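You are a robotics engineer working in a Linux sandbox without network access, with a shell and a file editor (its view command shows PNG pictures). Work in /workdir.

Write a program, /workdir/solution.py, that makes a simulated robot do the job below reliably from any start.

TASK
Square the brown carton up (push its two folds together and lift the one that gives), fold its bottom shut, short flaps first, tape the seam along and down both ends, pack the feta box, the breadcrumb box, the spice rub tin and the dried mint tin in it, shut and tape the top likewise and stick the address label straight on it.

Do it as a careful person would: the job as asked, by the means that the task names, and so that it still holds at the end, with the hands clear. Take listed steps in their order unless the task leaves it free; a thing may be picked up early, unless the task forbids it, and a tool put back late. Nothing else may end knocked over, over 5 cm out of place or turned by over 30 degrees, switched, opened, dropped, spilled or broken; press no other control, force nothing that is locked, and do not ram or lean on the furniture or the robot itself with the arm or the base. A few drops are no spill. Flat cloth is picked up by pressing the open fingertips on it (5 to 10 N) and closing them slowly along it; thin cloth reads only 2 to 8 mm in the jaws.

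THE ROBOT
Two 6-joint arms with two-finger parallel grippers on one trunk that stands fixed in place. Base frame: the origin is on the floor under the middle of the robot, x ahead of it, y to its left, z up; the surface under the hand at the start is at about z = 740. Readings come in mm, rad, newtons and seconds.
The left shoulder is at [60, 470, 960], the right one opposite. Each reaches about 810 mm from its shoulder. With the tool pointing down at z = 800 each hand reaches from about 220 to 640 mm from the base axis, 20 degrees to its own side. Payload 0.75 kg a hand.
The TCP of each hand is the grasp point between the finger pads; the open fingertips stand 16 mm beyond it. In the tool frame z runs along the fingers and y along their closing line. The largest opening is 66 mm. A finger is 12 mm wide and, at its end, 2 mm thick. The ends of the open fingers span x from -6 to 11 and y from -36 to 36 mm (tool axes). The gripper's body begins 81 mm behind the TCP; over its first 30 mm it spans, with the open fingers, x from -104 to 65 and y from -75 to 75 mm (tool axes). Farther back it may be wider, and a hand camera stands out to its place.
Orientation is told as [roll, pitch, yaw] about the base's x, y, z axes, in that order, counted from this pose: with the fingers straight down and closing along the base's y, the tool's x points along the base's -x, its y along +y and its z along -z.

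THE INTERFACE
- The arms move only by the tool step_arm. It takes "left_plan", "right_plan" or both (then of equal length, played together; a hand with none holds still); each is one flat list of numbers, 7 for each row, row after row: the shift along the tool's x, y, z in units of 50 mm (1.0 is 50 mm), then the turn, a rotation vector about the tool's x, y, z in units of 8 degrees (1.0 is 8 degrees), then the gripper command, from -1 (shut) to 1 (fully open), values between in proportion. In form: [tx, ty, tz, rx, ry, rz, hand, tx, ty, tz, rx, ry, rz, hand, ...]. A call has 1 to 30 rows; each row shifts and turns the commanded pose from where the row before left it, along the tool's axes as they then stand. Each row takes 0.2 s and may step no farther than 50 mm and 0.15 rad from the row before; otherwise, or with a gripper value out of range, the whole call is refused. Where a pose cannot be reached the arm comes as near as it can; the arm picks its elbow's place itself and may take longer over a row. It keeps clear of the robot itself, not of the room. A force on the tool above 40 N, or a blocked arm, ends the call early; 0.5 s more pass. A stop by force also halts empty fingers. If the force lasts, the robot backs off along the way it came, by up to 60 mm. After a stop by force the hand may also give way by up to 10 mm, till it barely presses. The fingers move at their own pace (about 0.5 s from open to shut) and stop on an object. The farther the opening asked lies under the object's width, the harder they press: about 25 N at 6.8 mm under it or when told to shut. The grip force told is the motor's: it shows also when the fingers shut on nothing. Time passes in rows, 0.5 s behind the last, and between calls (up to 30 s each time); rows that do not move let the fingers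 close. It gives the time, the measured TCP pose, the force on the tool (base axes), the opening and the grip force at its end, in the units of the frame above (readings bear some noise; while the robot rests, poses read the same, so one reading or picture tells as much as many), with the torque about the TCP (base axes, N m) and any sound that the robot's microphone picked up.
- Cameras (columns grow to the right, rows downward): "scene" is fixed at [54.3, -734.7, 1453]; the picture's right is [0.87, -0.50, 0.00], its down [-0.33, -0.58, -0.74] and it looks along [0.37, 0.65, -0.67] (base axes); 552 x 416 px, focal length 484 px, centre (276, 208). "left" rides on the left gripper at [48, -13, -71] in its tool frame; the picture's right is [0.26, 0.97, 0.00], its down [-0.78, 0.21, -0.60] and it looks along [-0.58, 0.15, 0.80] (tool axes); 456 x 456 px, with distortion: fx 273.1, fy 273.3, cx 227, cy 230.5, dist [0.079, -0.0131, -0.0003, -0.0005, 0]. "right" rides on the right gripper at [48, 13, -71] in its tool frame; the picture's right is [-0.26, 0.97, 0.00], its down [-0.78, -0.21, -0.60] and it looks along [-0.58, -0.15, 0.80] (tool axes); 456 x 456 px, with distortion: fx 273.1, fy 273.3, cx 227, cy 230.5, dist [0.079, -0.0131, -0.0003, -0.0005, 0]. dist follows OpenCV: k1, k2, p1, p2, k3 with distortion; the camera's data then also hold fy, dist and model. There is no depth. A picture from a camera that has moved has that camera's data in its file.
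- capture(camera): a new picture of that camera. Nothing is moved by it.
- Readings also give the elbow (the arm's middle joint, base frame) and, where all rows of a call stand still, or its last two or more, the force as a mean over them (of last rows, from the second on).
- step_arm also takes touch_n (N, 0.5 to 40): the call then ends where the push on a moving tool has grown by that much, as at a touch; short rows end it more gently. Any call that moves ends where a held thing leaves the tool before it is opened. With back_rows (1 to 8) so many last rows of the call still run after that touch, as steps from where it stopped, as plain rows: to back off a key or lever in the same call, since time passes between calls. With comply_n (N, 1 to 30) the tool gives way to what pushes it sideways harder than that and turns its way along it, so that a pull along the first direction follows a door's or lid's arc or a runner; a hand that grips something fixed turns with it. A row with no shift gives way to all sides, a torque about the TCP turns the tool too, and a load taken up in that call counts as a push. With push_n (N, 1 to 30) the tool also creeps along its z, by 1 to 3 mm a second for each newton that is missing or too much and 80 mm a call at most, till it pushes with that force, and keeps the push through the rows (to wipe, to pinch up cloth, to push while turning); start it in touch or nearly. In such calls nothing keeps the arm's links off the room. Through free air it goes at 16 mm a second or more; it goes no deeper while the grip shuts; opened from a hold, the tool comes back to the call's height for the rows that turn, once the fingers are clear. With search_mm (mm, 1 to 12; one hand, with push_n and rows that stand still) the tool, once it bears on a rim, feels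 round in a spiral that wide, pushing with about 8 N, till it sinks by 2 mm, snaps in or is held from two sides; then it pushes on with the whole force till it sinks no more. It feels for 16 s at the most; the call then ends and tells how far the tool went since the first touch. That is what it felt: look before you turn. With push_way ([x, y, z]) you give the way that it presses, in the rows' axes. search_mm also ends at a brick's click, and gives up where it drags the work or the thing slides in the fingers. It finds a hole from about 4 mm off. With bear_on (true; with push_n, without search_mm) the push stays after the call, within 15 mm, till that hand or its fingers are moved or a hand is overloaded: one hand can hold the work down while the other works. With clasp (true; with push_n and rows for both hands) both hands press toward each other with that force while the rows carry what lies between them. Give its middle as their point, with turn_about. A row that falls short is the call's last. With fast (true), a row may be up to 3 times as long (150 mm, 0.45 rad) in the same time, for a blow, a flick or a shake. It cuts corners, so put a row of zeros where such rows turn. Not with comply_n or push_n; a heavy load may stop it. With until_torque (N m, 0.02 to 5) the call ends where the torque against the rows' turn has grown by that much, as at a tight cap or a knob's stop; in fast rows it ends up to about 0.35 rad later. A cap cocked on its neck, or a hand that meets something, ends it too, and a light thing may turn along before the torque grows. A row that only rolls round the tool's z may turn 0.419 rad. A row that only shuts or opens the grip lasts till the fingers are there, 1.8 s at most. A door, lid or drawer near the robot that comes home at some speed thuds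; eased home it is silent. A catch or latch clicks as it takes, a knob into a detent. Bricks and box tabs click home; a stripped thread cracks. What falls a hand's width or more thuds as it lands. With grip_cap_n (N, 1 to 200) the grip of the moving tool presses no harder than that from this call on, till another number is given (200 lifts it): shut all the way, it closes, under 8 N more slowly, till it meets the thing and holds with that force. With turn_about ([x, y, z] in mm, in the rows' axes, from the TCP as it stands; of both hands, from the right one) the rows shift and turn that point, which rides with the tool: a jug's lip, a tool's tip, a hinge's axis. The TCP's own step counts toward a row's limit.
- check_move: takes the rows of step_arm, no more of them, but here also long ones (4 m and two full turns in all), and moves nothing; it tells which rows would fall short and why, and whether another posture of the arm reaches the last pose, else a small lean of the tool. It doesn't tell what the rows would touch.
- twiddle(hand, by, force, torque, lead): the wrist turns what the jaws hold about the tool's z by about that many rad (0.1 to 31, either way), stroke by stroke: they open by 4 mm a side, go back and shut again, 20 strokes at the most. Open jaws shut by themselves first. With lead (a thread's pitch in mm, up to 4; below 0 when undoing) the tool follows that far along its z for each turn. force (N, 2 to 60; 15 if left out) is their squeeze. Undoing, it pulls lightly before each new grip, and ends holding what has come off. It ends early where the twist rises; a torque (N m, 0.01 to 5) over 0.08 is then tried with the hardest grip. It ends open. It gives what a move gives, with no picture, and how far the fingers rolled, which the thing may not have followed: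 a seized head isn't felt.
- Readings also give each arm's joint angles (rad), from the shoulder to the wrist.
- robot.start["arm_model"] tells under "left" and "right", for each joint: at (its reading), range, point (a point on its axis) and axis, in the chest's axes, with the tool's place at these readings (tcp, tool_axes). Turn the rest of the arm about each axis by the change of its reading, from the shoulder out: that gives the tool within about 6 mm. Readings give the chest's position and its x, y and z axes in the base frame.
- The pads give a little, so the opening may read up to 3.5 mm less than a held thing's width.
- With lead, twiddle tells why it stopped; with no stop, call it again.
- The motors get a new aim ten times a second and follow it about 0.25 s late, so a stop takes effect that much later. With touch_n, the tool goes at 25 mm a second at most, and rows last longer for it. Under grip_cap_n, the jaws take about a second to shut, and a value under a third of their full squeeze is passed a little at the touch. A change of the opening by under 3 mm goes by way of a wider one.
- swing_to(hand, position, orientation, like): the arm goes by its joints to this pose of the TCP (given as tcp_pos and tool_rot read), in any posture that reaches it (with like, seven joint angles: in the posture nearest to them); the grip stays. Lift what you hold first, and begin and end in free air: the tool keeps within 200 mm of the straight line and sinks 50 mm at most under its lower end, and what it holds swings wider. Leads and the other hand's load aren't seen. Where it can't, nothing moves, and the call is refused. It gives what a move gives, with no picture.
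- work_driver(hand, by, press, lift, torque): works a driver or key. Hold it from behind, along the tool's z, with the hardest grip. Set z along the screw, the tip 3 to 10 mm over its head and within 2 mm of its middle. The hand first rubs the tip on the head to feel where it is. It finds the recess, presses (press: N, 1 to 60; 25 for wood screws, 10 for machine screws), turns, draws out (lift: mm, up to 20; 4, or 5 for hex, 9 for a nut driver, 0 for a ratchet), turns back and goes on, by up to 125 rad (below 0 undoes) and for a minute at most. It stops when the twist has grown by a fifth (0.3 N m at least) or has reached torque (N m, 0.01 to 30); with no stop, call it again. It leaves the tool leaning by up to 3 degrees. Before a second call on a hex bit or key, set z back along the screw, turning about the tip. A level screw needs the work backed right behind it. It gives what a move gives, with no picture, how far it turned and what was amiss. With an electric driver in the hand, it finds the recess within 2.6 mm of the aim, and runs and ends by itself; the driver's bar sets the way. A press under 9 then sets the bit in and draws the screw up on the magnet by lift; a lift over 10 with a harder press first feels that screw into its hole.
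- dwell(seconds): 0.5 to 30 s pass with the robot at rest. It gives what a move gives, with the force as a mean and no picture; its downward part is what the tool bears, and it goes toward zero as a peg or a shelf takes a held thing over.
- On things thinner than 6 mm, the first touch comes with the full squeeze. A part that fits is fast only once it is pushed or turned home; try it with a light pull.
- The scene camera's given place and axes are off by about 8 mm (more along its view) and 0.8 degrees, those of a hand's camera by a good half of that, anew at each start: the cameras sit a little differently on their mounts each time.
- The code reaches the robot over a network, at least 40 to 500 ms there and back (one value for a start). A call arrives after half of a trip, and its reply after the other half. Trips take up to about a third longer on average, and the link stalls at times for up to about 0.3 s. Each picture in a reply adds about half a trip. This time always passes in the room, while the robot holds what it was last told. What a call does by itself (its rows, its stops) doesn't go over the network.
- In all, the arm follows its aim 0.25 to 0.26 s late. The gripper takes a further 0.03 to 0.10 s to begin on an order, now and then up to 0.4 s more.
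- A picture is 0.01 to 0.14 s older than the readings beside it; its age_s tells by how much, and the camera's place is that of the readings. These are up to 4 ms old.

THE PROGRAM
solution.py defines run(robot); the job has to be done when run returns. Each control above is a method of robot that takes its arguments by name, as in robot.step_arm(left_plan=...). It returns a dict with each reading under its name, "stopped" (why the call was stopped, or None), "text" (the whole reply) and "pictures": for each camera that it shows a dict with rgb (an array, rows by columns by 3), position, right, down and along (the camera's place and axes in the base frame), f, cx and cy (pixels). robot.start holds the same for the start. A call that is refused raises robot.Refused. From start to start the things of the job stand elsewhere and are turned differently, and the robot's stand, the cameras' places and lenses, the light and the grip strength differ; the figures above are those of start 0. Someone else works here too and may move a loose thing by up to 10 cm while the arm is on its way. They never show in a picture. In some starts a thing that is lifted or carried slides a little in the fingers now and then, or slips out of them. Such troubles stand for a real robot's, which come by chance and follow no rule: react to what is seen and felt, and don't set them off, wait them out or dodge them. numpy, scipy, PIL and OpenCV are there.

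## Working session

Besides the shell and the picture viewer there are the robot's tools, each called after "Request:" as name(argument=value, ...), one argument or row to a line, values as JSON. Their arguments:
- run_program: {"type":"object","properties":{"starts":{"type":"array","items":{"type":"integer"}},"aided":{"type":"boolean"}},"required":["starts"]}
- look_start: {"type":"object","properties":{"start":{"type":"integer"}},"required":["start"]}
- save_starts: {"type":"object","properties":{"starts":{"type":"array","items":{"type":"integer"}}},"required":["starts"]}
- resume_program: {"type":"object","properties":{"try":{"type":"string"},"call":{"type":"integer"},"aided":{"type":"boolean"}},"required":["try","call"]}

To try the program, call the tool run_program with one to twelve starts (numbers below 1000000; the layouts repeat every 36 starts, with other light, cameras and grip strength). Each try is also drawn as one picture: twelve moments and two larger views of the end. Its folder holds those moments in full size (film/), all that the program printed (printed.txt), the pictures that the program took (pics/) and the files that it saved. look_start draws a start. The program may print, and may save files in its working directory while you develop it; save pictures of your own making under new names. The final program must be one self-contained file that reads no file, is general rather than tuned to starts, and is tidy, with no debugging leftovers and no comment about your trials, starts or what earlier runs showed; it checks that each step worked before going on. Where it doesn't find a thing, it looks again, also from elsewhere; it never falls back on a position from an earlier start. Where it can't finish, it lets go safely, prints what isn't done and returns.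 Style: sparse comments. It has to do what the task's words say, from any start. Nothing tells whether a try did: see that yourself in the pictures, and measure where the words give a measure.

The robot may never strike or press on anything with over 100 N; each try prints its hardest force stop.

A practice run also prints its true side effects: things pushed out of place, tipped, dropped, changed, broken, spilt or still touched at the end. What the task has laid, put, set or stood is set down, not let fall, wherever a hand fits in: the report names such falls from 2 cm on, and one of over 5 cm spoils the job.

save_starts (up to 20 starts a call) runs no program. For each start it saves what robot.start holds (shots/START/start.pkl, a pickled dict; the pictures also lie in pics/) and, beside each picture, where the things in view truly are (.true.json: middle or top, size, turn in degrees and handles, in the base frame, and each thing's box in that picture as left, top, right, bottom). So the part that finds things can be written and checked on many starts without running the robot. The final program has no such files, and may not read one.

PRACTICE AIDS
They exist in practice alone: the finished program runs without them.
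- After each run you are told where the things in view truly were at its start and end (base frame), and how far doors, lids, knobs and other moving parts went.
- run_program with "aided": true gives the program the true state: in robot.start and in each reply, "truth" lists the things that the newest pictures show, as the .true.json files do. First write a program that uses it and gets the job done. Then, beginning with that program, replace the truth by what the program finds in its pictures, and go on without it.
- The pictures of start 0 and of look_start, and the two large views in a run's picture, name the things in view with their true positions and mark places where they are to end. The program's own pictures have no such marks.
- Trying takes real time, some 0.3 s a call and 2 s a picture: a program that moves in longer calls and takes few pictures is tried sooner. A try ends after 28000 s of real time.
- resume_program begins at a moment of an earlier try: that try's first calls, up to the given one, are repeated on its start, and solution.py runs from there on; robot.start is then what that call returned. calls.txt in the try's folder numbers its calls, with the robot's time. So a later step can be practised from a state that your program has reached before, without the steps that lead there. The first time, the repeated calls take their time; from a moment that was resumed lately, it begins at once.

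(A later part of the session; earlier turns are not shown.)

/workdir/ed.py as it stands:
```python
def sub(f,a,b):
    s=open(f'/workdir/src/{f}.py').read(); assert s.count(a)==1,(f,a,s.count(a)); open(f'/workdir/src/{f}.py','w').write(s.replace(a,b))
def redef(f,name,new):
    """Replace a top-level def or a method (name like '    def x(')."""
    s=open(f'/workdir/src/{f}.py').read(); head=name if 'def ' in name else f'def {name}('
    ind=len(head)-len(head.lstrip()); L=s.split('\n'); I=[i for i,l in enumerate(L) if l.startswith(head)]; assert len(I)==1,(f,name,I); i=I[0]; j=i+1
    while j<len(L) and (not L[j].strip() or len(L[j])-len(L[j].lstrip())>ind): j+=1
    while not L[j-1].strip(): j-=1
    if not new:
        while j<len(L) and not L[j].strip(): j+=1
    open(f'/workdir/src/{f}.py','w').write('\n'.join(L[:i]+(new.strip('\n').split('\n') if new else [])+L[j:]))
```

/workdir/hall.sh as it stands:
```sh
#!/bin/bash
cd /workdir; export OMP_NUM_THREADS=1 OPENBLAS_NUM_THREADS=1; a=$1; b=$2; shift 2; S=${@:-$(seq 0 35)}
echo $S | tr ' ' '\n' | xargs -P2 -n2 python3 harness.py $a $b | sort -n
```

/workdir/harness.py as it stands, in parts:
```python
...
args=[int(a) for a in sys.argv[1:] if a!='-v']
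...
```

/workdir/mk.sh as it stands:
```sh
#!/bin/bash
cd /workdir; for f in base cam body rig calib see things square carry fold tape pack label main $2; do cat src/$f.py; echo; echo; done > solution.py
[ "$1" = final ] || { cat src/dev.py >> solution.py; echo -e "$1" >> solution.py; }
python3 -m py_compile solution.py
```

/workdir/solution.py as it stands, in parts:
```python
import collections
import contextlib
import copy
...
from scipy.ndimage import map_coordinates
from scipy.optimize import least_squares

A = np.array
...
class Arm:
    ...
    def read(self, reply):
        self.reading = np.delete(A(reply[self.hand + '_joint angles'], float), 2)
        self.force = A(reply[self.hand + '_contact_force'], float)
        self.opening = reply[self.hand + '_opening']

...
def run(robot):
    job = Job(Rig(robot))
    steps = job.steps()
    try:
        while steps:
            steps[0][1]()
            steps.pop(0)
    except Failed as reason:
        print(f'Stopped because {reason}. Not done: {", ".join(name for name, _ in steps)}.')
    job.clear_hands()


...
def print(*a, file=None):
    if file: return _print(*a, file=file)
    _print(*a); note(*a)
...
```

```bash
cd /workdir; cat src/calib.py src/carry.py src/fold.py src/label.py
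```

```text
ERROR_SPREAD = np.r_[np.radians([1.2, 0.4, 0.5, 2.5, 1.5, 3.0]), [4.0] * 3, np.radians([0.45] * 3), [1.0, 1.0, 2.0]]


def finger_mask(view):
    """255 where the open fingers leave the picture free."""
    dark = (cv2.blur(view.rgb, (3, 3)).max(2) < 75).astype(np.uint8)
    dark[:150] = 0
    dark = cv2.morphologyEx(dark, cv2.MORPH_OPEN, np.ones((9, 9)))
    _, parts = cv2.connectedComponents(dark)
    border = np.unique(np.r_[parts[:, 0], parts[:, -1], parts[-1]])
    return np.where(np.isin(parts, border[border > 0]), 0, 255).astype(np.uint8)


TOPS = {'blue': 784.0, 'yellow': 788.0, 'red': 786.0, 'green': 790.0, 'white': 815.0}


def colours(view):
    hue, sat, val = cv2.split(cv2.cvtColor(cv2.blur(view.rgb, (2, 2)), cv2.COLOR_RGB2HSV).astype(int))
    lit = val > 50
    return {'white': (sat < 45) & (val > 170),
            'blue': lit & (hue > 98) & (hue < 125) & (sat > 80),
            'yellow': lit & (hue >= 20) & (hue < 32) & (sat > 150),
            'red': lit & ((hue < 6) | (hue > 172)) & (sat > 110),
            'green': lit & (hue > 45) & (hue < 85) & (sat > 70)}


def level_features(view):
    """SIFT features of the picture as laid onto the level of the goods."""
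    scale, level, corner = 0.9, 775.0, A([220.0, -700.0])
    grey, mask, masks, features = cv2.cvtColor(view.rgb, cv2.COLOR_RGB2GRAY), finger_mask(view), colours(view), []
    for first in range(0, 1330, 448):
        rows = np.arange(first - 64, first + 512)
        P = np.dstack([np.stack(np.meshgrid(np.arange(620), rows), -1) * scale + corner, np.full((len(rows), 620), level)])
        uv = view.project(P).astype(np.float32)
        free = cv2.remap(mask, uv, None, cv2.INTER_NEAREST)
        free[((P - view.p) @ view.R[:, 2] < 50) | (np.linalg.norm(P - view.p, axis=2) > 620)] = 0
        free = cv2.erode(free, np.ones((17, 17)))
        free[:64] = free[-64:] = 0
        keys, codes = cv2.SIFT_create(contrastThreshold=0.015).detectAndCompute(cv2.remap(grey, uv, None, cv2.INTER_CUBIC), free)
        features += [(-k.response, k.pt[0], k.pt[1] + rows[0], k.angle, *codes[i]) for i, k in enumerate(keys)]
    if len(features) < 10:
        return None
    features = A(sorted(features)[:1500], np.float32)
    P = np.column_stack([features[:, 1:3] * scale + corner, np.full(len(features), level)])
    rays, (u, v) = (P - view.p) @ view.R, np.clip(view.project(P).astype(int), 0, view.w - 1).T
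    height = np.full(len(P), np.nan)
    for name, mask in masks.items():
        height[cv2.blur(mask.astype(np.float32), (15, 15))[v, u] > 0.35] = TOPS[name]
    return dict(xy=P[:, :2], height=height, seen=rays[:, :2] / rays[:, 2:], codes=features[:, 4:].copy(), angle=features[:, 3])


def feature_tracks(features):
    parent = {}

    def root(a):
        while parent.setdefault(a, a) != a:
            a = parent[a]
        return a

    matcher = cv2.BFMatcher()
    for i, a in enumerate(features):
        for j, b in enumerate(features[:i]):
            if a is None or b is None:
                continue
            pairs = A([(m.queryIdx, m.trainIdx) for m, n in matcher.knnMatch(a['codes'], b['codes'], 2)
                       if m.distance < 0.75 * n.distance], int).reshape(-1, 2)
            near = np.linalg.norm(a['xy'][pairs[:, 0]] - b['xy'][pairs[:, 1]], axis=1) < 120
            upright = np.abs((a['angle'][pairs[:, 0]] - b['angle'][pairs[:, 1]] + 180) % 360 - 180) < 25
            pairs = pairs[near & upright]
            if len(pairs) < 12:
                continue
            _, good = cv2.findEssentialMat(a['seen'][pairs[:, 0]], b['seen'][pairs[:, 1]], np.eye(3), cv2.RANSAC, 0.99, 0.004)
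            if good is not None and good.sum() >= 10:
                for m, n in pairs[good.ravel() > 0]:
                    parent[root((i, m))] = root((j, n))
    groups = {}
    for key in list(parent):
        groups.setdefault(root(key), []).append(key)
    return [g for g in groups.values() if len({i for i, _ in g}) == len(g) > 1]


def camera_jacobian(view):
    """How the camera's place and turn change with the arm's 15 errors."""
    _, R, P, axes = chain(view.arm.hand, view.shot[0] + view.arm.offset)
    J = np.zeros((6, 15))
    J[:3, :6], J[3:, :6] = np.cross(axes, view.p - view.arm.stand - P).T, axes.T
    J[:3, 6:9] = J[3:, 9:12] = R
    J[:3, 12:] = np.eye(3)
    return J


def adjust(arms, views, features):
    """Fits joint offsets and camera mounts to the features."""
    tracks = feature_tracks(features)
    if len(tracks) < 30:
        raise Failed('the pictures of the table do not match up')
    cam = A([i for g in tracks for i, _ in g])
    point = A([k for k, g in enumerate(tracks) for _ in g])
    seen = A([features[i]['seen'][m] for g in tracks for i, m in g])
    X = A([[*np.mean([features[i]['xy'][m] for i, m in g], 0), 770.0] for g in tracks])
    height = A([np.median([features[i]['height'][m] for i, m in g]) for g in tracks])
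    prior = np.tile(ERROR_SPREAD, 2) ** -2.0
    for scale in (30, 20, 10, 6, 4, 3, 2, 1.5, 1, 1, 0.7, 0.7, 0.6, 0.6):
        JV = np.zeros((len(views), 6, 30))
        for k, view in enumerate(views):
            first = 15 * arms.index(view.arm)
            JV[k, :, first:first + 15] = camera_jacobian(view)
        R, w = A([v.R for v in views])[cam], X[point] - A([v.p for v in views])[cam]
        Y = np.einsum('nij,ni->nj', R, w)
        Y[:, 2] = np.maximum(Y[:, 2], 30)
        miss = (Y[:, :2] / Y[:, 2:] - seen) * 273
        JX = np.zeros((len(cam), 2, 3))
        JX[:, 0, 0] = JX[:, 1, 1] = 1 / Y[:, 2]
        JX[:, :, 2] = -Y[:, :2] / Y[:, 2:] ** 2
        weight = 2 / np.sqrt(1 + (miss ** 2).sum(1) / scale ** 2)
        JX = 273 * weight[:, None, None] * JX @ R.transpose(0, 2, 1)
        JE = np.concatenate([-JX, np.cross(JX, w[:, None])], 2) @ JV[cam]
        miss *= weight[:, None]
        V, W, g = np.tile(np.eye(3) * 1e-4, (len(X), 1, 1)), np.zeros((len(X), 30, 3)), np.zeros((len(X), 3))
        np.add.at(V, point, JX.transpose(0, 2, 1) @ JX)
        np.add.at(W, point, JE.transpose(0, 2, 1) @ JX)
        np.add.at(g, point, np.einsum('nij,ni->nj', JX, miss))
        if scale < 3:
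            above = np.nan_to_num(X[:, 2] - height, nan=1e3)
            firm = 1.5 / (1 + (above / (3 * scale)) ** 2) ** 2
            V[:, 2, 2] += firm
            g[:, 2] += firm * above
        Vi = np.linalg.inv(V)
        errors = np.concatenate([np.r_[a.offset, a.mount, a.stand] for a in arms])
        H = np.einsum('nia,nib->ab', JE, JE) - np.einsum('nak,nbk->ab', W @ Vi, W) + np.diag(prior)
        step = -np.linalg.solve(H, np.einsum('nia,ni->a', JE, miss) - np.einsum('nak,nk->a', W @ Vi, g) + prior * errors)
        X -= np.einsum('nij,nj->ni', Vi, g + np.einsum('nak,a->nk', W, step))
        for arm, e in zip(arms, (errors + step).reshape(2, 15)):
            arm.goal = arm.goal + e[:6] - arm.offset
            arm.offset, arm.mount, arm.stand = e[:6], e[6:12], e[12:]
        for view in views:
            view.p, view.R = view.arm.camera(view.shot)


SURVEY = {'left': [[36, 42, 50, 27, 95, 50], [19, 11, 94, 38, 62, 94], [43, 15, 95, 27, 37, 122],
                   [30, -31, 143, 61, 26, 66], [13, 35, 68, 44, 108, -9], [75, 0, 112, -40, 88, -19]],
          'right': [[27, 37, 57, 52, 84, 67], [39, 17, 79, 23, 47, 136], [62, 50, 33, 2, 63, 136],
                    [58, 23, 90, 44, 25, 50], [58, 38, 48, -25, 73, -81], [72, 45, 46, -34, 111, -21]]}


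def calibrate(rig):
    """The hands look at the table from many postures; that tells where they truly are."""
    views = []
    rig.swing_to(rig.right, PARKED)
    rig.swing_to(rig.left, np.radians(SURVEY['left'][0]))
    for arm in (rig.left, rig.right):
        for k, posture in enumerate(SURVEY[arm.hand]):
            plans = {arm: arm.swing([np.radians(posture)], speed=42)}
            if k == 0 and arm is rig.right:
                plans[rig.left] = rig.left.swing([PARKED], speed=42)
                plans[arm] = arm.wait(4) + plans[arm]
            rig.play(plans, rest=1)
            views.append(rig.look(arm))
    adjust([rig.left, rig.right], views, [level_features(v) for v in views])
    return views
CLASP = {'bottom': -70, 'top': -23}


def clasp_and_turn(rig, path, lift, squeeze, across, skew=0.0):
    """Carries the carton by its end walls along (middle of the hold, turn, roll, left hand's dip, right hand's tilt)."""
    left, right = rig.left, rig.right

    def left_stop(frame, option, gap=0.0, force=squeeze):
        middle, turn, roll, dip, _ = frame
        e = heading(turn)
        R = rot(EZ, option[1]) @ rot(np.cross(EZ, e), dip * option[2]) @ rot(e, roll + option[0]) @ lean(90, e)
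        return at(middle - e * (118.5 + gap + 5 * abs(R[:, 0] @ e)) - rot(e, roll) @ EZ * skew, R, SHUT, e * force, MID)

    def right_stop(frame, option, gap=0.0, force=squeeze):
        middle, turn, roll, _, tilt = frame
        e = heading(turn)
        R = rot(e, roll + across) @ lean(90 - tilt, -e, option)
        return at(middle + e * (118.5 + gap + 5 * abs(R[:, 0] @ e)), R, grip_for(62), -e * force, MID)

    def above(frame, by):
        return (frame[0] + EZ * by, *frame[1:])

    keys = [path[0], above(path[0], lift[0]), *path[1:-1], above(path[-1], lift[1]), above(path[-1], 10)]
    frames = [tuple(x + (y - x) * t for x, y in zip(a, b)) for a, b in zip(keys, keys[1:])
              for t in np.linspace(0, 1, 2 + int(max(abs(b[1] - a[1]), abs(b[2] - a[2])) / 9))[1:]]
    picks = {}
    lefts = [(r, yaw, k) for yaw in (0, -15, -25, 15, -35) for k in (1, 0.6) for r in (0, 90, 180, -90, -120, -150, 150, 60)]
    for arm, stop, options in ((left, left_stop, lefts), (right, right_stop, (0, 180))):
        ways = {o: [stop(above(path[0], 50), o, 30, 0), stop(path[0], o, 15, 0), *[stop(f, o) for f in frames],
                    stop(path[-1], o, 25, 0)] for o in options}
        picks[arm], q = rig.choose(arm, ways, ('carton', 'arm'))
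        rig.travel(arm, q, ways[picks[arm]][0].grip)

    def pair(frame, gap=0.0, force=squeeze):
        return left_stop(frame, picks[left], gap, force), right_stop(frame, picks[right], gap, force)

    rig.both([pair(path[0], 15, 0)], 20)
    rig.settle(left, right, tolerance=2.5)
    rig.both([pair(path[0], 0, 2), pair(path[0])], 5)
    rig.both([pair(f) for f in frames], 15)
    with contextlib.suppress(Stopped):
        rig.both([pair(path[-1], 0, squeeze * 0.7), pair(above(path[-1], -2), 0, 4)], 4)
    rig.both([pair(path[-1], 14, 0)], 4)
    rig.both([pair(above(path[-1], 30), 35, 0)])


def work_place(rig):
    places = [(394 - 0.3 * k, -215 - k, -52 + k / 20) for k in range(0, 71, 10)]
    return max(places, key=lambda pose: min(14, room_for(rig, Carton(pose, 'top', 90, 90))))


def stand_up(rig, sleeve):
    """Sets the squared carton on its top flaps, bottom up."""
    for _ in range(3):
        box = Carton(work_place(rig), 'bottom')
        start, end = sleeve.at(-79, 0, 113.5), box.at(0, 30, -46.5)
        middle = (start + end) / 2 * [1, 1, 0] + EZ * (TABLE + 205)
        with recovering(rig):
            path = [(start, sleeve.turn, 0, 24, 10), (middle, (sleeve.turn + box.turn) / 2, -50, 0, 15), (end, box.turn, -90, 10, 26)]
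            clasp_and_turn(rig, path, (70, 30), 12, 90, 6)
        if inspect(rig, box, sleeve)[0] is box:
            return box
        if sleeve.angle < SQUARE:
            square_up(rig, sleeve)
    raise Failed('the carton does not stand up')


def centre_up(rig, box):
    """Puts the carton back where the hands can work on it, if it has been shifted."""
    for dip, tilt in ((20, 26), (32, 38), (8, 14), (40, 50), (20, 26)):
        if math.dist(box.pose[:2], box.home[:2]) < 32 and abs(box.turn - box.home[2]) < 12:
            return
        path = [(Carton(pose, box.side).at(0, 0, CLASP[box.side]), pose[2], 0, dip, tilt) for pose in (box.pose, box.home)]
        with recovering(rig):
            clasp_and_turn(rig, path, (10, 10), 15, 0)
            box.place(box.home)
        inspect(rig, box)


def turn_over(rig, box):
    for _ in range(3):
        goal = Carton(work_place(rig), 'top')
        start, end = box.at(0, 0, CLASP['bottom']), goal.at(0, 0, CLASP['top'])
        middle = (start + end) / 2 * [1, 1, 0] + EZ * (TABLE + 210)
        with recovering(rig):
            clasp_and_turn(rig, [(start, box.turn, 0, 20, 26), (middle, -70, 90, 0, 0), (end, goal.turn, 180, 20, -26)], (70, 90), 15, 0)
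        if inspect(rig, goal, box)[0] is goal:
            return goal
    raise Failed('the carton is not turned over')
def flap_point(angle, radius, off):
    """Inward and upward from the crease to a point outside a flap that is folded in by the angle; and the way to push."""
    s, c = math.sin(math.radians(angle)), math.cos(math.radians(angle))
    return radius * s - off * c, radius * c + off * s, (c, -s)


def fold_short_flaps(rig, box):
    """Leaves the left hand pinning the left flap, and the carton with it."""
    left, right = rig.left, rig.right

    def fold(side, R, angle, off=4.0, force=0.0):
        inward, up, _ = flap_point(angle, np.interp(angle, [0, 100], [55, 38]), off)
        return at(box.at(side * (115 - inward), 28 + 4 * side, up), R, SHUT, -EZ * force, UNDER)

    tools = {}
    for arm, side, options in ((left, -1, [(k, h, 0) for k in (58, 64) for h in (0, 10, -10, 20, -20, -30)]),
                               (right, 1, [(k, h, 30) for k in (44, 38) for h in (156, 168, 144)])):
        poses = {(k, h, r): lean(k, heading(box.turn + h), r) for k, h, r in options}
        pick, q = rig.choose(arm, {o: [fold(side, R, 0, 35), fold(side, R, 50), fold(side, R, 110)] for o, R in poses.items()})
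        tools[side] = poses[pick]
        rig.travel(arm, q, SHUT)
    rig.both([tuple(fold(s, tools[s], 0, 16) for s in (-1, 1))], 15)
    rig.settle(left, right, tolerance=2.0)
    rig.both([tuple(fold(s, tools[s], a) for s in (-1, 1)) for a in range(0, 101, 10)], 10)
    rig.go(left, fold(-1, tools[-1], 110, force=15), speed=4)
    rig.go(right, *[fold(1, tools[1], a, 7) for a in (85, 70, 55)], fold(1, tools[1], 55, 30), speed=12)


def crease_short_flap(rig, box, side):
    """Holds the flap far down for a while, so that it stays flat."""
    right = rig.right

    def press(roll, angle, off=6.0, force=0.0):
        inward, up, (a, b) = flap_point(angle, np.interp(angle, [100, 155], [40, 31]), off)
        R = lean(np.interp(angle, [100, 155], [24, 13]), -side * box.e, roll)
        return at(box.at(side * (115 - inward), 0, up), R, SHUT, (EZ * b - side * box.e * a) * force, MID)

    ways = {roll: [press(roll, 55, 25), press(roll, 100), press(roll, 155)] for roll in (45, -45, 135, -135)}
    roll, q = rig.choose(right, ways, ('carton', 'table'), enough=7)
    rig.travel(right, q, SHUT, but=['carton'])
    rig.settle(right, tolerance=2.0)
    rig.go(right, *[press(roll, a, force=5) for a in range(55, 156, 10)], speed=10)
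    rig.call('dwell', seconds=7)
    rig.go(right, *[press(roll, a, 8) for a in range(145, 70, -10)], speed=8)
    rig.go(right, right.here()._replace(p=right.target[0] + EZ * 70))


def unpin(rig, box):
    p, R = rig.left.target
    rig.go(rig.left, Stop(p + EZ * 14, R), Stop(p + EZ * 45 - box.e * 10, R), Stop(p + EZ * 60 - box.e * 80, R), speed=12)


def back_left_wall(rig, box):
    left = rig.left
    ways = {(k, h, roll): [at(box.at(-118.5 - gap, 0, -22), lean(k, heading(box.turn + h), roll), SHUT, tip=MID)
                           for gap in (45, 12, 1)] for roll in (0, -90) for k in (90, 82, 74) for h in (0, -15, -30, -45)}
    pick, q = rig.choose(left, ways, ('carton', 'arm'))
    rig.travel(left, q, SHUT, but=['carton'])
    rig.go(left, ways[pick][1])
    rig.settle(left, tolerance=2.0)
    rig.go(left, ways[pick][2], speed=6)


def long_flap_stop(box, side, R, angle, off=0.0, force=None):
    outside = np.interp(angle, [-60, 0, 90], [12, 5, 3.5]) + off
    inward, up, (a, b) = flap_point(angle, np.interp(angle, [-60, 0, 90], [75.5 - side, 66, 58]), outside)
    force = np.interp(angle, [-50, 0, 25, 90], [1, 2, 5, 5]) if force is None else force
    return at(box.at(-50 - 4 * side, side * (80 - inward), up + 4.3), R, SHUT, (EZ * b - side * box.n * a) * force, A([6, 0, 15.5]))


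def reach_long_flap(rig, box, side, start):
    """Takes a hand to the outside of its flap; returns the tool's axes."""
    arm = rig.left if side > 0 else rig.right
    options = [(k, h) for k in (56, 62, 68) for h in (-14, -4, -24, -34, 4)] if side > 0 else [(45, 158), (48, 163), (42, 150)]
    ways = {}
    for k, h in options:
        R = lean(k, heading(box.turn + h))
        ready = long_flap_stop(box, side, R, start, 24, 0)
        ways[k, h] = [ready._replace(p=ready.p + EZ * 45), ready] + [long_flap_stop(box, side, R, a) for a in (start, 45, 90)]
    pick, q = rig.choose(arm, ways, ('carton', 'flaps', 'table', 'arm'))
    rig.travel(arm, q, SHUT, but=['carton'])
    rig.go(arm, ways[pick][1])
    rig.settle(arm, tolerance=2.0)
    return ways[pick][1].R


def fold_long_flaps(rig, box):
    """Both at once, so that the carton stays where it is."""
    rig.world['flaps'] = box.long_flaps() + box.block(LID)
    try:
        front, back = [reach_long_flap(rig, box, side, start) for side, start in zip((-1, 1), box.long)]
    finally:
        del rig.world['flaps']

    def pair(angles, *args):
        return long_flap_stop(box, 1, back, angles[1], *args), long_flap_stop(box, -1, front, angles[0], *args)

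    rig.both([pair(np.maximum(box.long, a)) for a in np.linspace(min(box.long), 30, 7)], 10)
    if max(abs(arm.miss @ box.n) for arm in (rig.left, rig.right)) > 18:
        rig.both([pair(box.long, 22, 0)], 10)
        raise Failed('the long flaps are stuck')
    rig.both([pair(np.maximum(box.long, a)) for a in np.linspace(38, 90, 7)], 10)
    rig.call('dwell', seconds=5)
    rig.both([pair((a, a), 5, 0) for a in range(88, 40, -9)], 9)
    rig.both([tuple(Stop(arm.target[0] + EZ * 40 + box.e * s, arm.target[1]) for arm, s in ((rig.left, -20), (rig.right, 90)))])
    box.long = [52.0] * 2


def flatten_short_flaps(rig, box):
    rig.world['carton'], rig.world['flaps'] = box.block(85), box.long_flaps()
    try:
        fold_short_flaps(rig, box)
        crease_short_flap(rig, box, 1)
        unpin(rig, box)
        back_left_wall(rig, box)
        crease_short_flap(rig, box, -1)
        withdraw(rig, rig.left, -box.e * 30)
    finally:
        del rig.world['flaps']
    box.short = [90.0] * 2


def fold_flaps(rig, box):
    for _ in range(4):
        centre_up(rig, box)
        if max(box.long) < 30:
            with recovering(rig):
                flatten_short_flaps(rig, box)
            inspect(rig, box)
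        if min(box.short) > 75 or max(box.long) >= 30:
            with recovering(rig):
                fold_long_flaps(rig, box)
            inspect(rig, box)
            if min(box.long) > 30:
                return
    raise Failed(f'the {box.side} flaps do not fold')


def spread_long_flaps(rig, box):
    """Bends both long flaps outward, to let a hand in."""
    def stop(side, R, angle, off=0.0, force=0.0):
        inward, up, (a, b) = flap_point(angle, np.interp(angle, [-85, 0], [58, 64]), -4 - off)
        return at(box.at(-40 - 4 * side, side * (80 - inward), up + 4.3), R, SHUT, (side * box.n * a - EZ * b) * force, MID)

    rig.world['carton'] = box.walls()
    tools = {}
    for arm, side, options in ((rig.left, 1, [(k, h) for k in (46, 52, 58, 40) for h in (0, 10, -10, 20, -20)]),
                               (rig.right, -1, [(k, h) for k in (20, 30, 10) for h in (180, 160, 135, 90)])):
        ways = {}
        for k, h in options:
            R = lean(k, heading(box.turn + h))
            ready = stop(side, R, 0, 18)
            ways[k, h] = [ready._replace(p=ready.p + EZ * 50), ready] + [stop(side, R, a) for a in (0, -45, -90)]
        pick, q = rig.choose(arm, ways, ('arm',))
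        tools[side] = ways[pick][1].R
        rig.travel(arm, q, SHUT)

    def pair(*args):
        return tuple(stop(side, tools[side], *args) for side in (1, -1))

    rig.both([pair(0, 18)], 15)
    rig.settle(rig.left, rig.right, tolerance=2.0)
    rig.both([pair(a, 0, 4) for a in range(0, -91, -18)], 10)
    rig.call('dwell', seconds=6)
    rig.both([pair(a, 6) for a in (-75, -60, -45)], 9)
    rig.both([tuple(Stop(arm.target[0] + EZ * 70, arm.target[1]) for arm in (rig.left, rig.right))])
    box.long = [SPREAD] * 2


def open_wide(rig, box):
    for _ in range(3):
        centre_up(rig, box)
        with recovering(rig):
            spread_long_flaps(rig, box)
        inspect(rig, box)
        if max(box.long) < -35:
            return
    raise Failed('the long flaps do not stay out of the way')
def peeling_way(label, skew, tilt, roll):
    R = lean(tilt, heading(label.turn + skew), roll)
    points = (-30, 25, 32), (-15, -2, 32), (16, -2, 32), (14, 15, 0), (10, 45, 0), (10, 80, 0), (0, 120, 0)
    return [at(label.at(x - 57, 0, label.height + z), R, grip_for(opening), tip=MID) for x, z, opening in points]


def laying_way(box, skew, roll, tilt, off):
    """The far end of the label goes down first; the last three stops let go of it."""
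    R = lean(tilt, heading(box.turn + skew), roll)
    arc = [(57 - math.sqrt(97 ** 2 - z * z), z, 0) for z in (52, 40, 28, 16, 6)]
    points = (-24, 110, 0), (-24, 70, 0), *arc, (-41, 8, 10), (-75, 10, 10), (-130, 45, 10)
    return [at(box.at(x, off, LID + z), R, grip_for(opening), tip=MID) for x, z, opening in points]


def label_plan(rig, box, label):
    """How the left hand peels the label off, and how it then lays it on one long flap, beside the seam."""
    best, rig.world['carton'] = (-2.0, None), box.block(LID - 16)
    for skew, tilt, roll in itertools.product((0, -8, -16, -24, 8, -32), (72, 64), (90, -90)):
        limit = min(10, rig.rate(rig.left, peeling_way(label, skew, tilt, roll), (label.name, 'arm'))[0])
        for laying in itertools.product([skew], [roll], (72, 66), (-36, 36)):
            score = min(limit, rig.rate(rig.left, laying_way(box, *laying), ('arm',))[0]) if limit > best[0] else limit
            best = max(best, (score, ((skew, tilt, roll), laying)), key=lambda pair: pair[0])
    rig.world['carton'] = box.boxes()
    if not best[1]:
        raise NoRoom('the label is out of reach')
    return best[1]


def take_label(rig, label, peeling):
    """Pinches the end that stands out of the feeder."""
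    left, way = rig.left, peeling_way(label, *peeling)
    rig.travel(left, rig.choose(left, {0: way}, (label.name, 'arm'))[1], way[0].grip)
    for stop, speed in zip(way[1:3], (15, 8)):
        rig.go(left, stop, speed=speed)
        rig.settle(left)
    rig.fingers(left, 0)
    left.take(label, 0.0, SLACK, span((-40, 40), (-55, 55), (15, 100)).edges(25))
    rig.go(left, *way[3:], speed=6)


def lay_label(rig, box, laying):
    """The right hand pats the label down while the left lets go, then wipes it flat."""
    left, right, way = rig.left, rig.right, laying_way(box, *laying)

    def over(x, z, opening=42, force=0):
        return at(box.at(x, laying[-1], LID + z), lean(18, -box.e), grip_for(opening), -EZ * force, UNDER)

    def pats(*places):
        return [over(x, z, force=9 * (z == 0)) for x in places for z in (11, 0, 0, 0, 11)]

    def wipe(x):
        return over(0, 15, 0), over(0, 0, 0, 6), over(x, 0, 0, 5), over(x, 15, 0)

    rig.travel(left, rig.choose(left, {0: way})[1], speed=24)
    for stops, speed in ((way[1:2], 12), (way[2:-3], 5)):
        rig.go(left, *stops, speed=speed)
        rig.settle(left, tolerance=1.5)
    left.unload()
    rig.travel(right, rig.choose(right, {0: [over(40, 40), over(48, 0), over(-52, 0)]})[1], grip_for(42))
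    rig.settle(right, tolerance=2.0)
    rig.go(right, *pats(12, 30, 48, -2)[:-1], speed=8)
    rig.go(left, way[-3], rest=2)
    rig.go(left, *way[-2:], speed=6)
    rig.travel(left, PARKED, but=['carton'])
    rig.go(right, over(-2, 11), *pats(-19, -36, -52), *wipe(50), *wipe(-52), over(-52, 60, 0), speed=9)


def stick_label(rig, box, label):
    for _ in range(3):
        with recovering(rig):
            if not rig.left.load:
                centre_up(rig, box)
                rig.travel(rig.right, PARKED)
                locate(rig, label)
                rig.travel(rig.right, PARKED)
                peeling, laying = label_plan(rig, box, label)
                take_label(rig, label, peeling)
            locate(rig, box)
            lay_label(rig, box, laying)
        if not rig.left.load:
            views = inspect(rig, box)[1]
            stuck = Label(box.pose, box.height + LID)
            if stuck.sight(views, 90):
                if abs(stuck.turn - box.turn) > 8:
                    raise Failed('the label is not straight')
                return
    raise Failed('the label is not on the carton')
```

```bash
cd /workdir && cat > e1.py <<'E'
from ed import *
sub('base','import collections\n','"""Squares a carton up, folds and tapes its bottom, packs it, shuts and tapes its top and labels it. Units: mm, N, degrees."""\nimport collections\n')
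sub('base','from scipy.optimize import least_squares\n','')
redef('base','ik','')
sub('main','except Failed as reason:','except Exception as reason:')
E
python3 e1.py; ./mk.sh final; cat > lint.py <<'E'
import ast,re,collections
s=open('/workdir/solution.py').read(); t=ast.parse(s); cnt=collections.Counter(re.findall(r'[A-Za-z_]\w*',s))
for n in ast.walk(t):
    if isinstance(n,(ast.FunctionDef,ast.ClassDef)) and cnt[n.name]<2: print('unused def',n.name)
    if isinstance(n,ast.Name) and isinstance(n.ctx,ast.Store) and cnt[n.id]<2: print('unused name',n.id,n.lineno)
    if isinstance(n,ast.alias) and cnt[(n.asname or n.name)]<2: print('unused import',n.name)
    if isinstance(n,ast.Attribute) and isinstance(n.ctx,ast.Store) and cnt[n.attr]<2: print('unused attr',n.attr)
    if isinstance(n,ast.FunctionDef):
        loads={x.id for x in ast.walk(n) if isinstance(x,ast.Name) and isinstance(x.ctx,ast.Load)}
        for a in n.args.args:
            if a.arg not in loads and a.arg!='self': print('unused arg',n.name,a.arg)
        for x in ast.walk(n):
            if isinstance(x,ast.Name) and isinstance(x.ctx,ast.Store) and x.id not in loads and x.id!='_': print('unused local',n.name,x.id)
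print(len(s.splitlines()),'lines; longest',max(map(len,s.splitlines())), sum(len(l)>140 for l in s.splitlines()), 'blank3', s.count('\n\n\n\n'))
E
python3 lint.py; grep -n "#" solution.py; grep -n "\bik(" *.py src/*.py | head -3; ./mk.sh 'LAST=10'; ./hall.sh 5 10 13 22 2>&1 | cut -c1-200
```

```text
2382 lines; longest 166 7 blank3 1
228:# Degrees a joint trails its aim: per N m of weight, for friction, for friction per N m, and per N m of push.
1117:        return fit(sorted(views, key=lambda view: -fit([view])[1])[:2])  # the carton may hide it in the others
1774:# How far the roller goes down the near end and the far one; the top's strip stops short of the bottom's.
exp2.py:15:                q = ik(h, p, R, d.q(h))
pickviews.py:15:        p,R=gaze(h,eye,tgt,[math.cos(a),math.sin(a),0]); q=ik(h,p,R,A([.7,.1,1.4,0,1.6,.7]))
pickviews.py:31:        q=ik(h,A(p,float),R); _,_,P,axs=chain(h,q); J=np.zeros((3,24)); J[:,k:k+6]=np.cross(axs,A(p)-P).T; tests.append(J)
13 ok t=1049 p=65 cpu=6 set_down:r=2 pin_aside:l:lim=-1
22 ok t=1040 p=65 cpu=6 set_down:r=2 pin_aside:l:lim=-1
```

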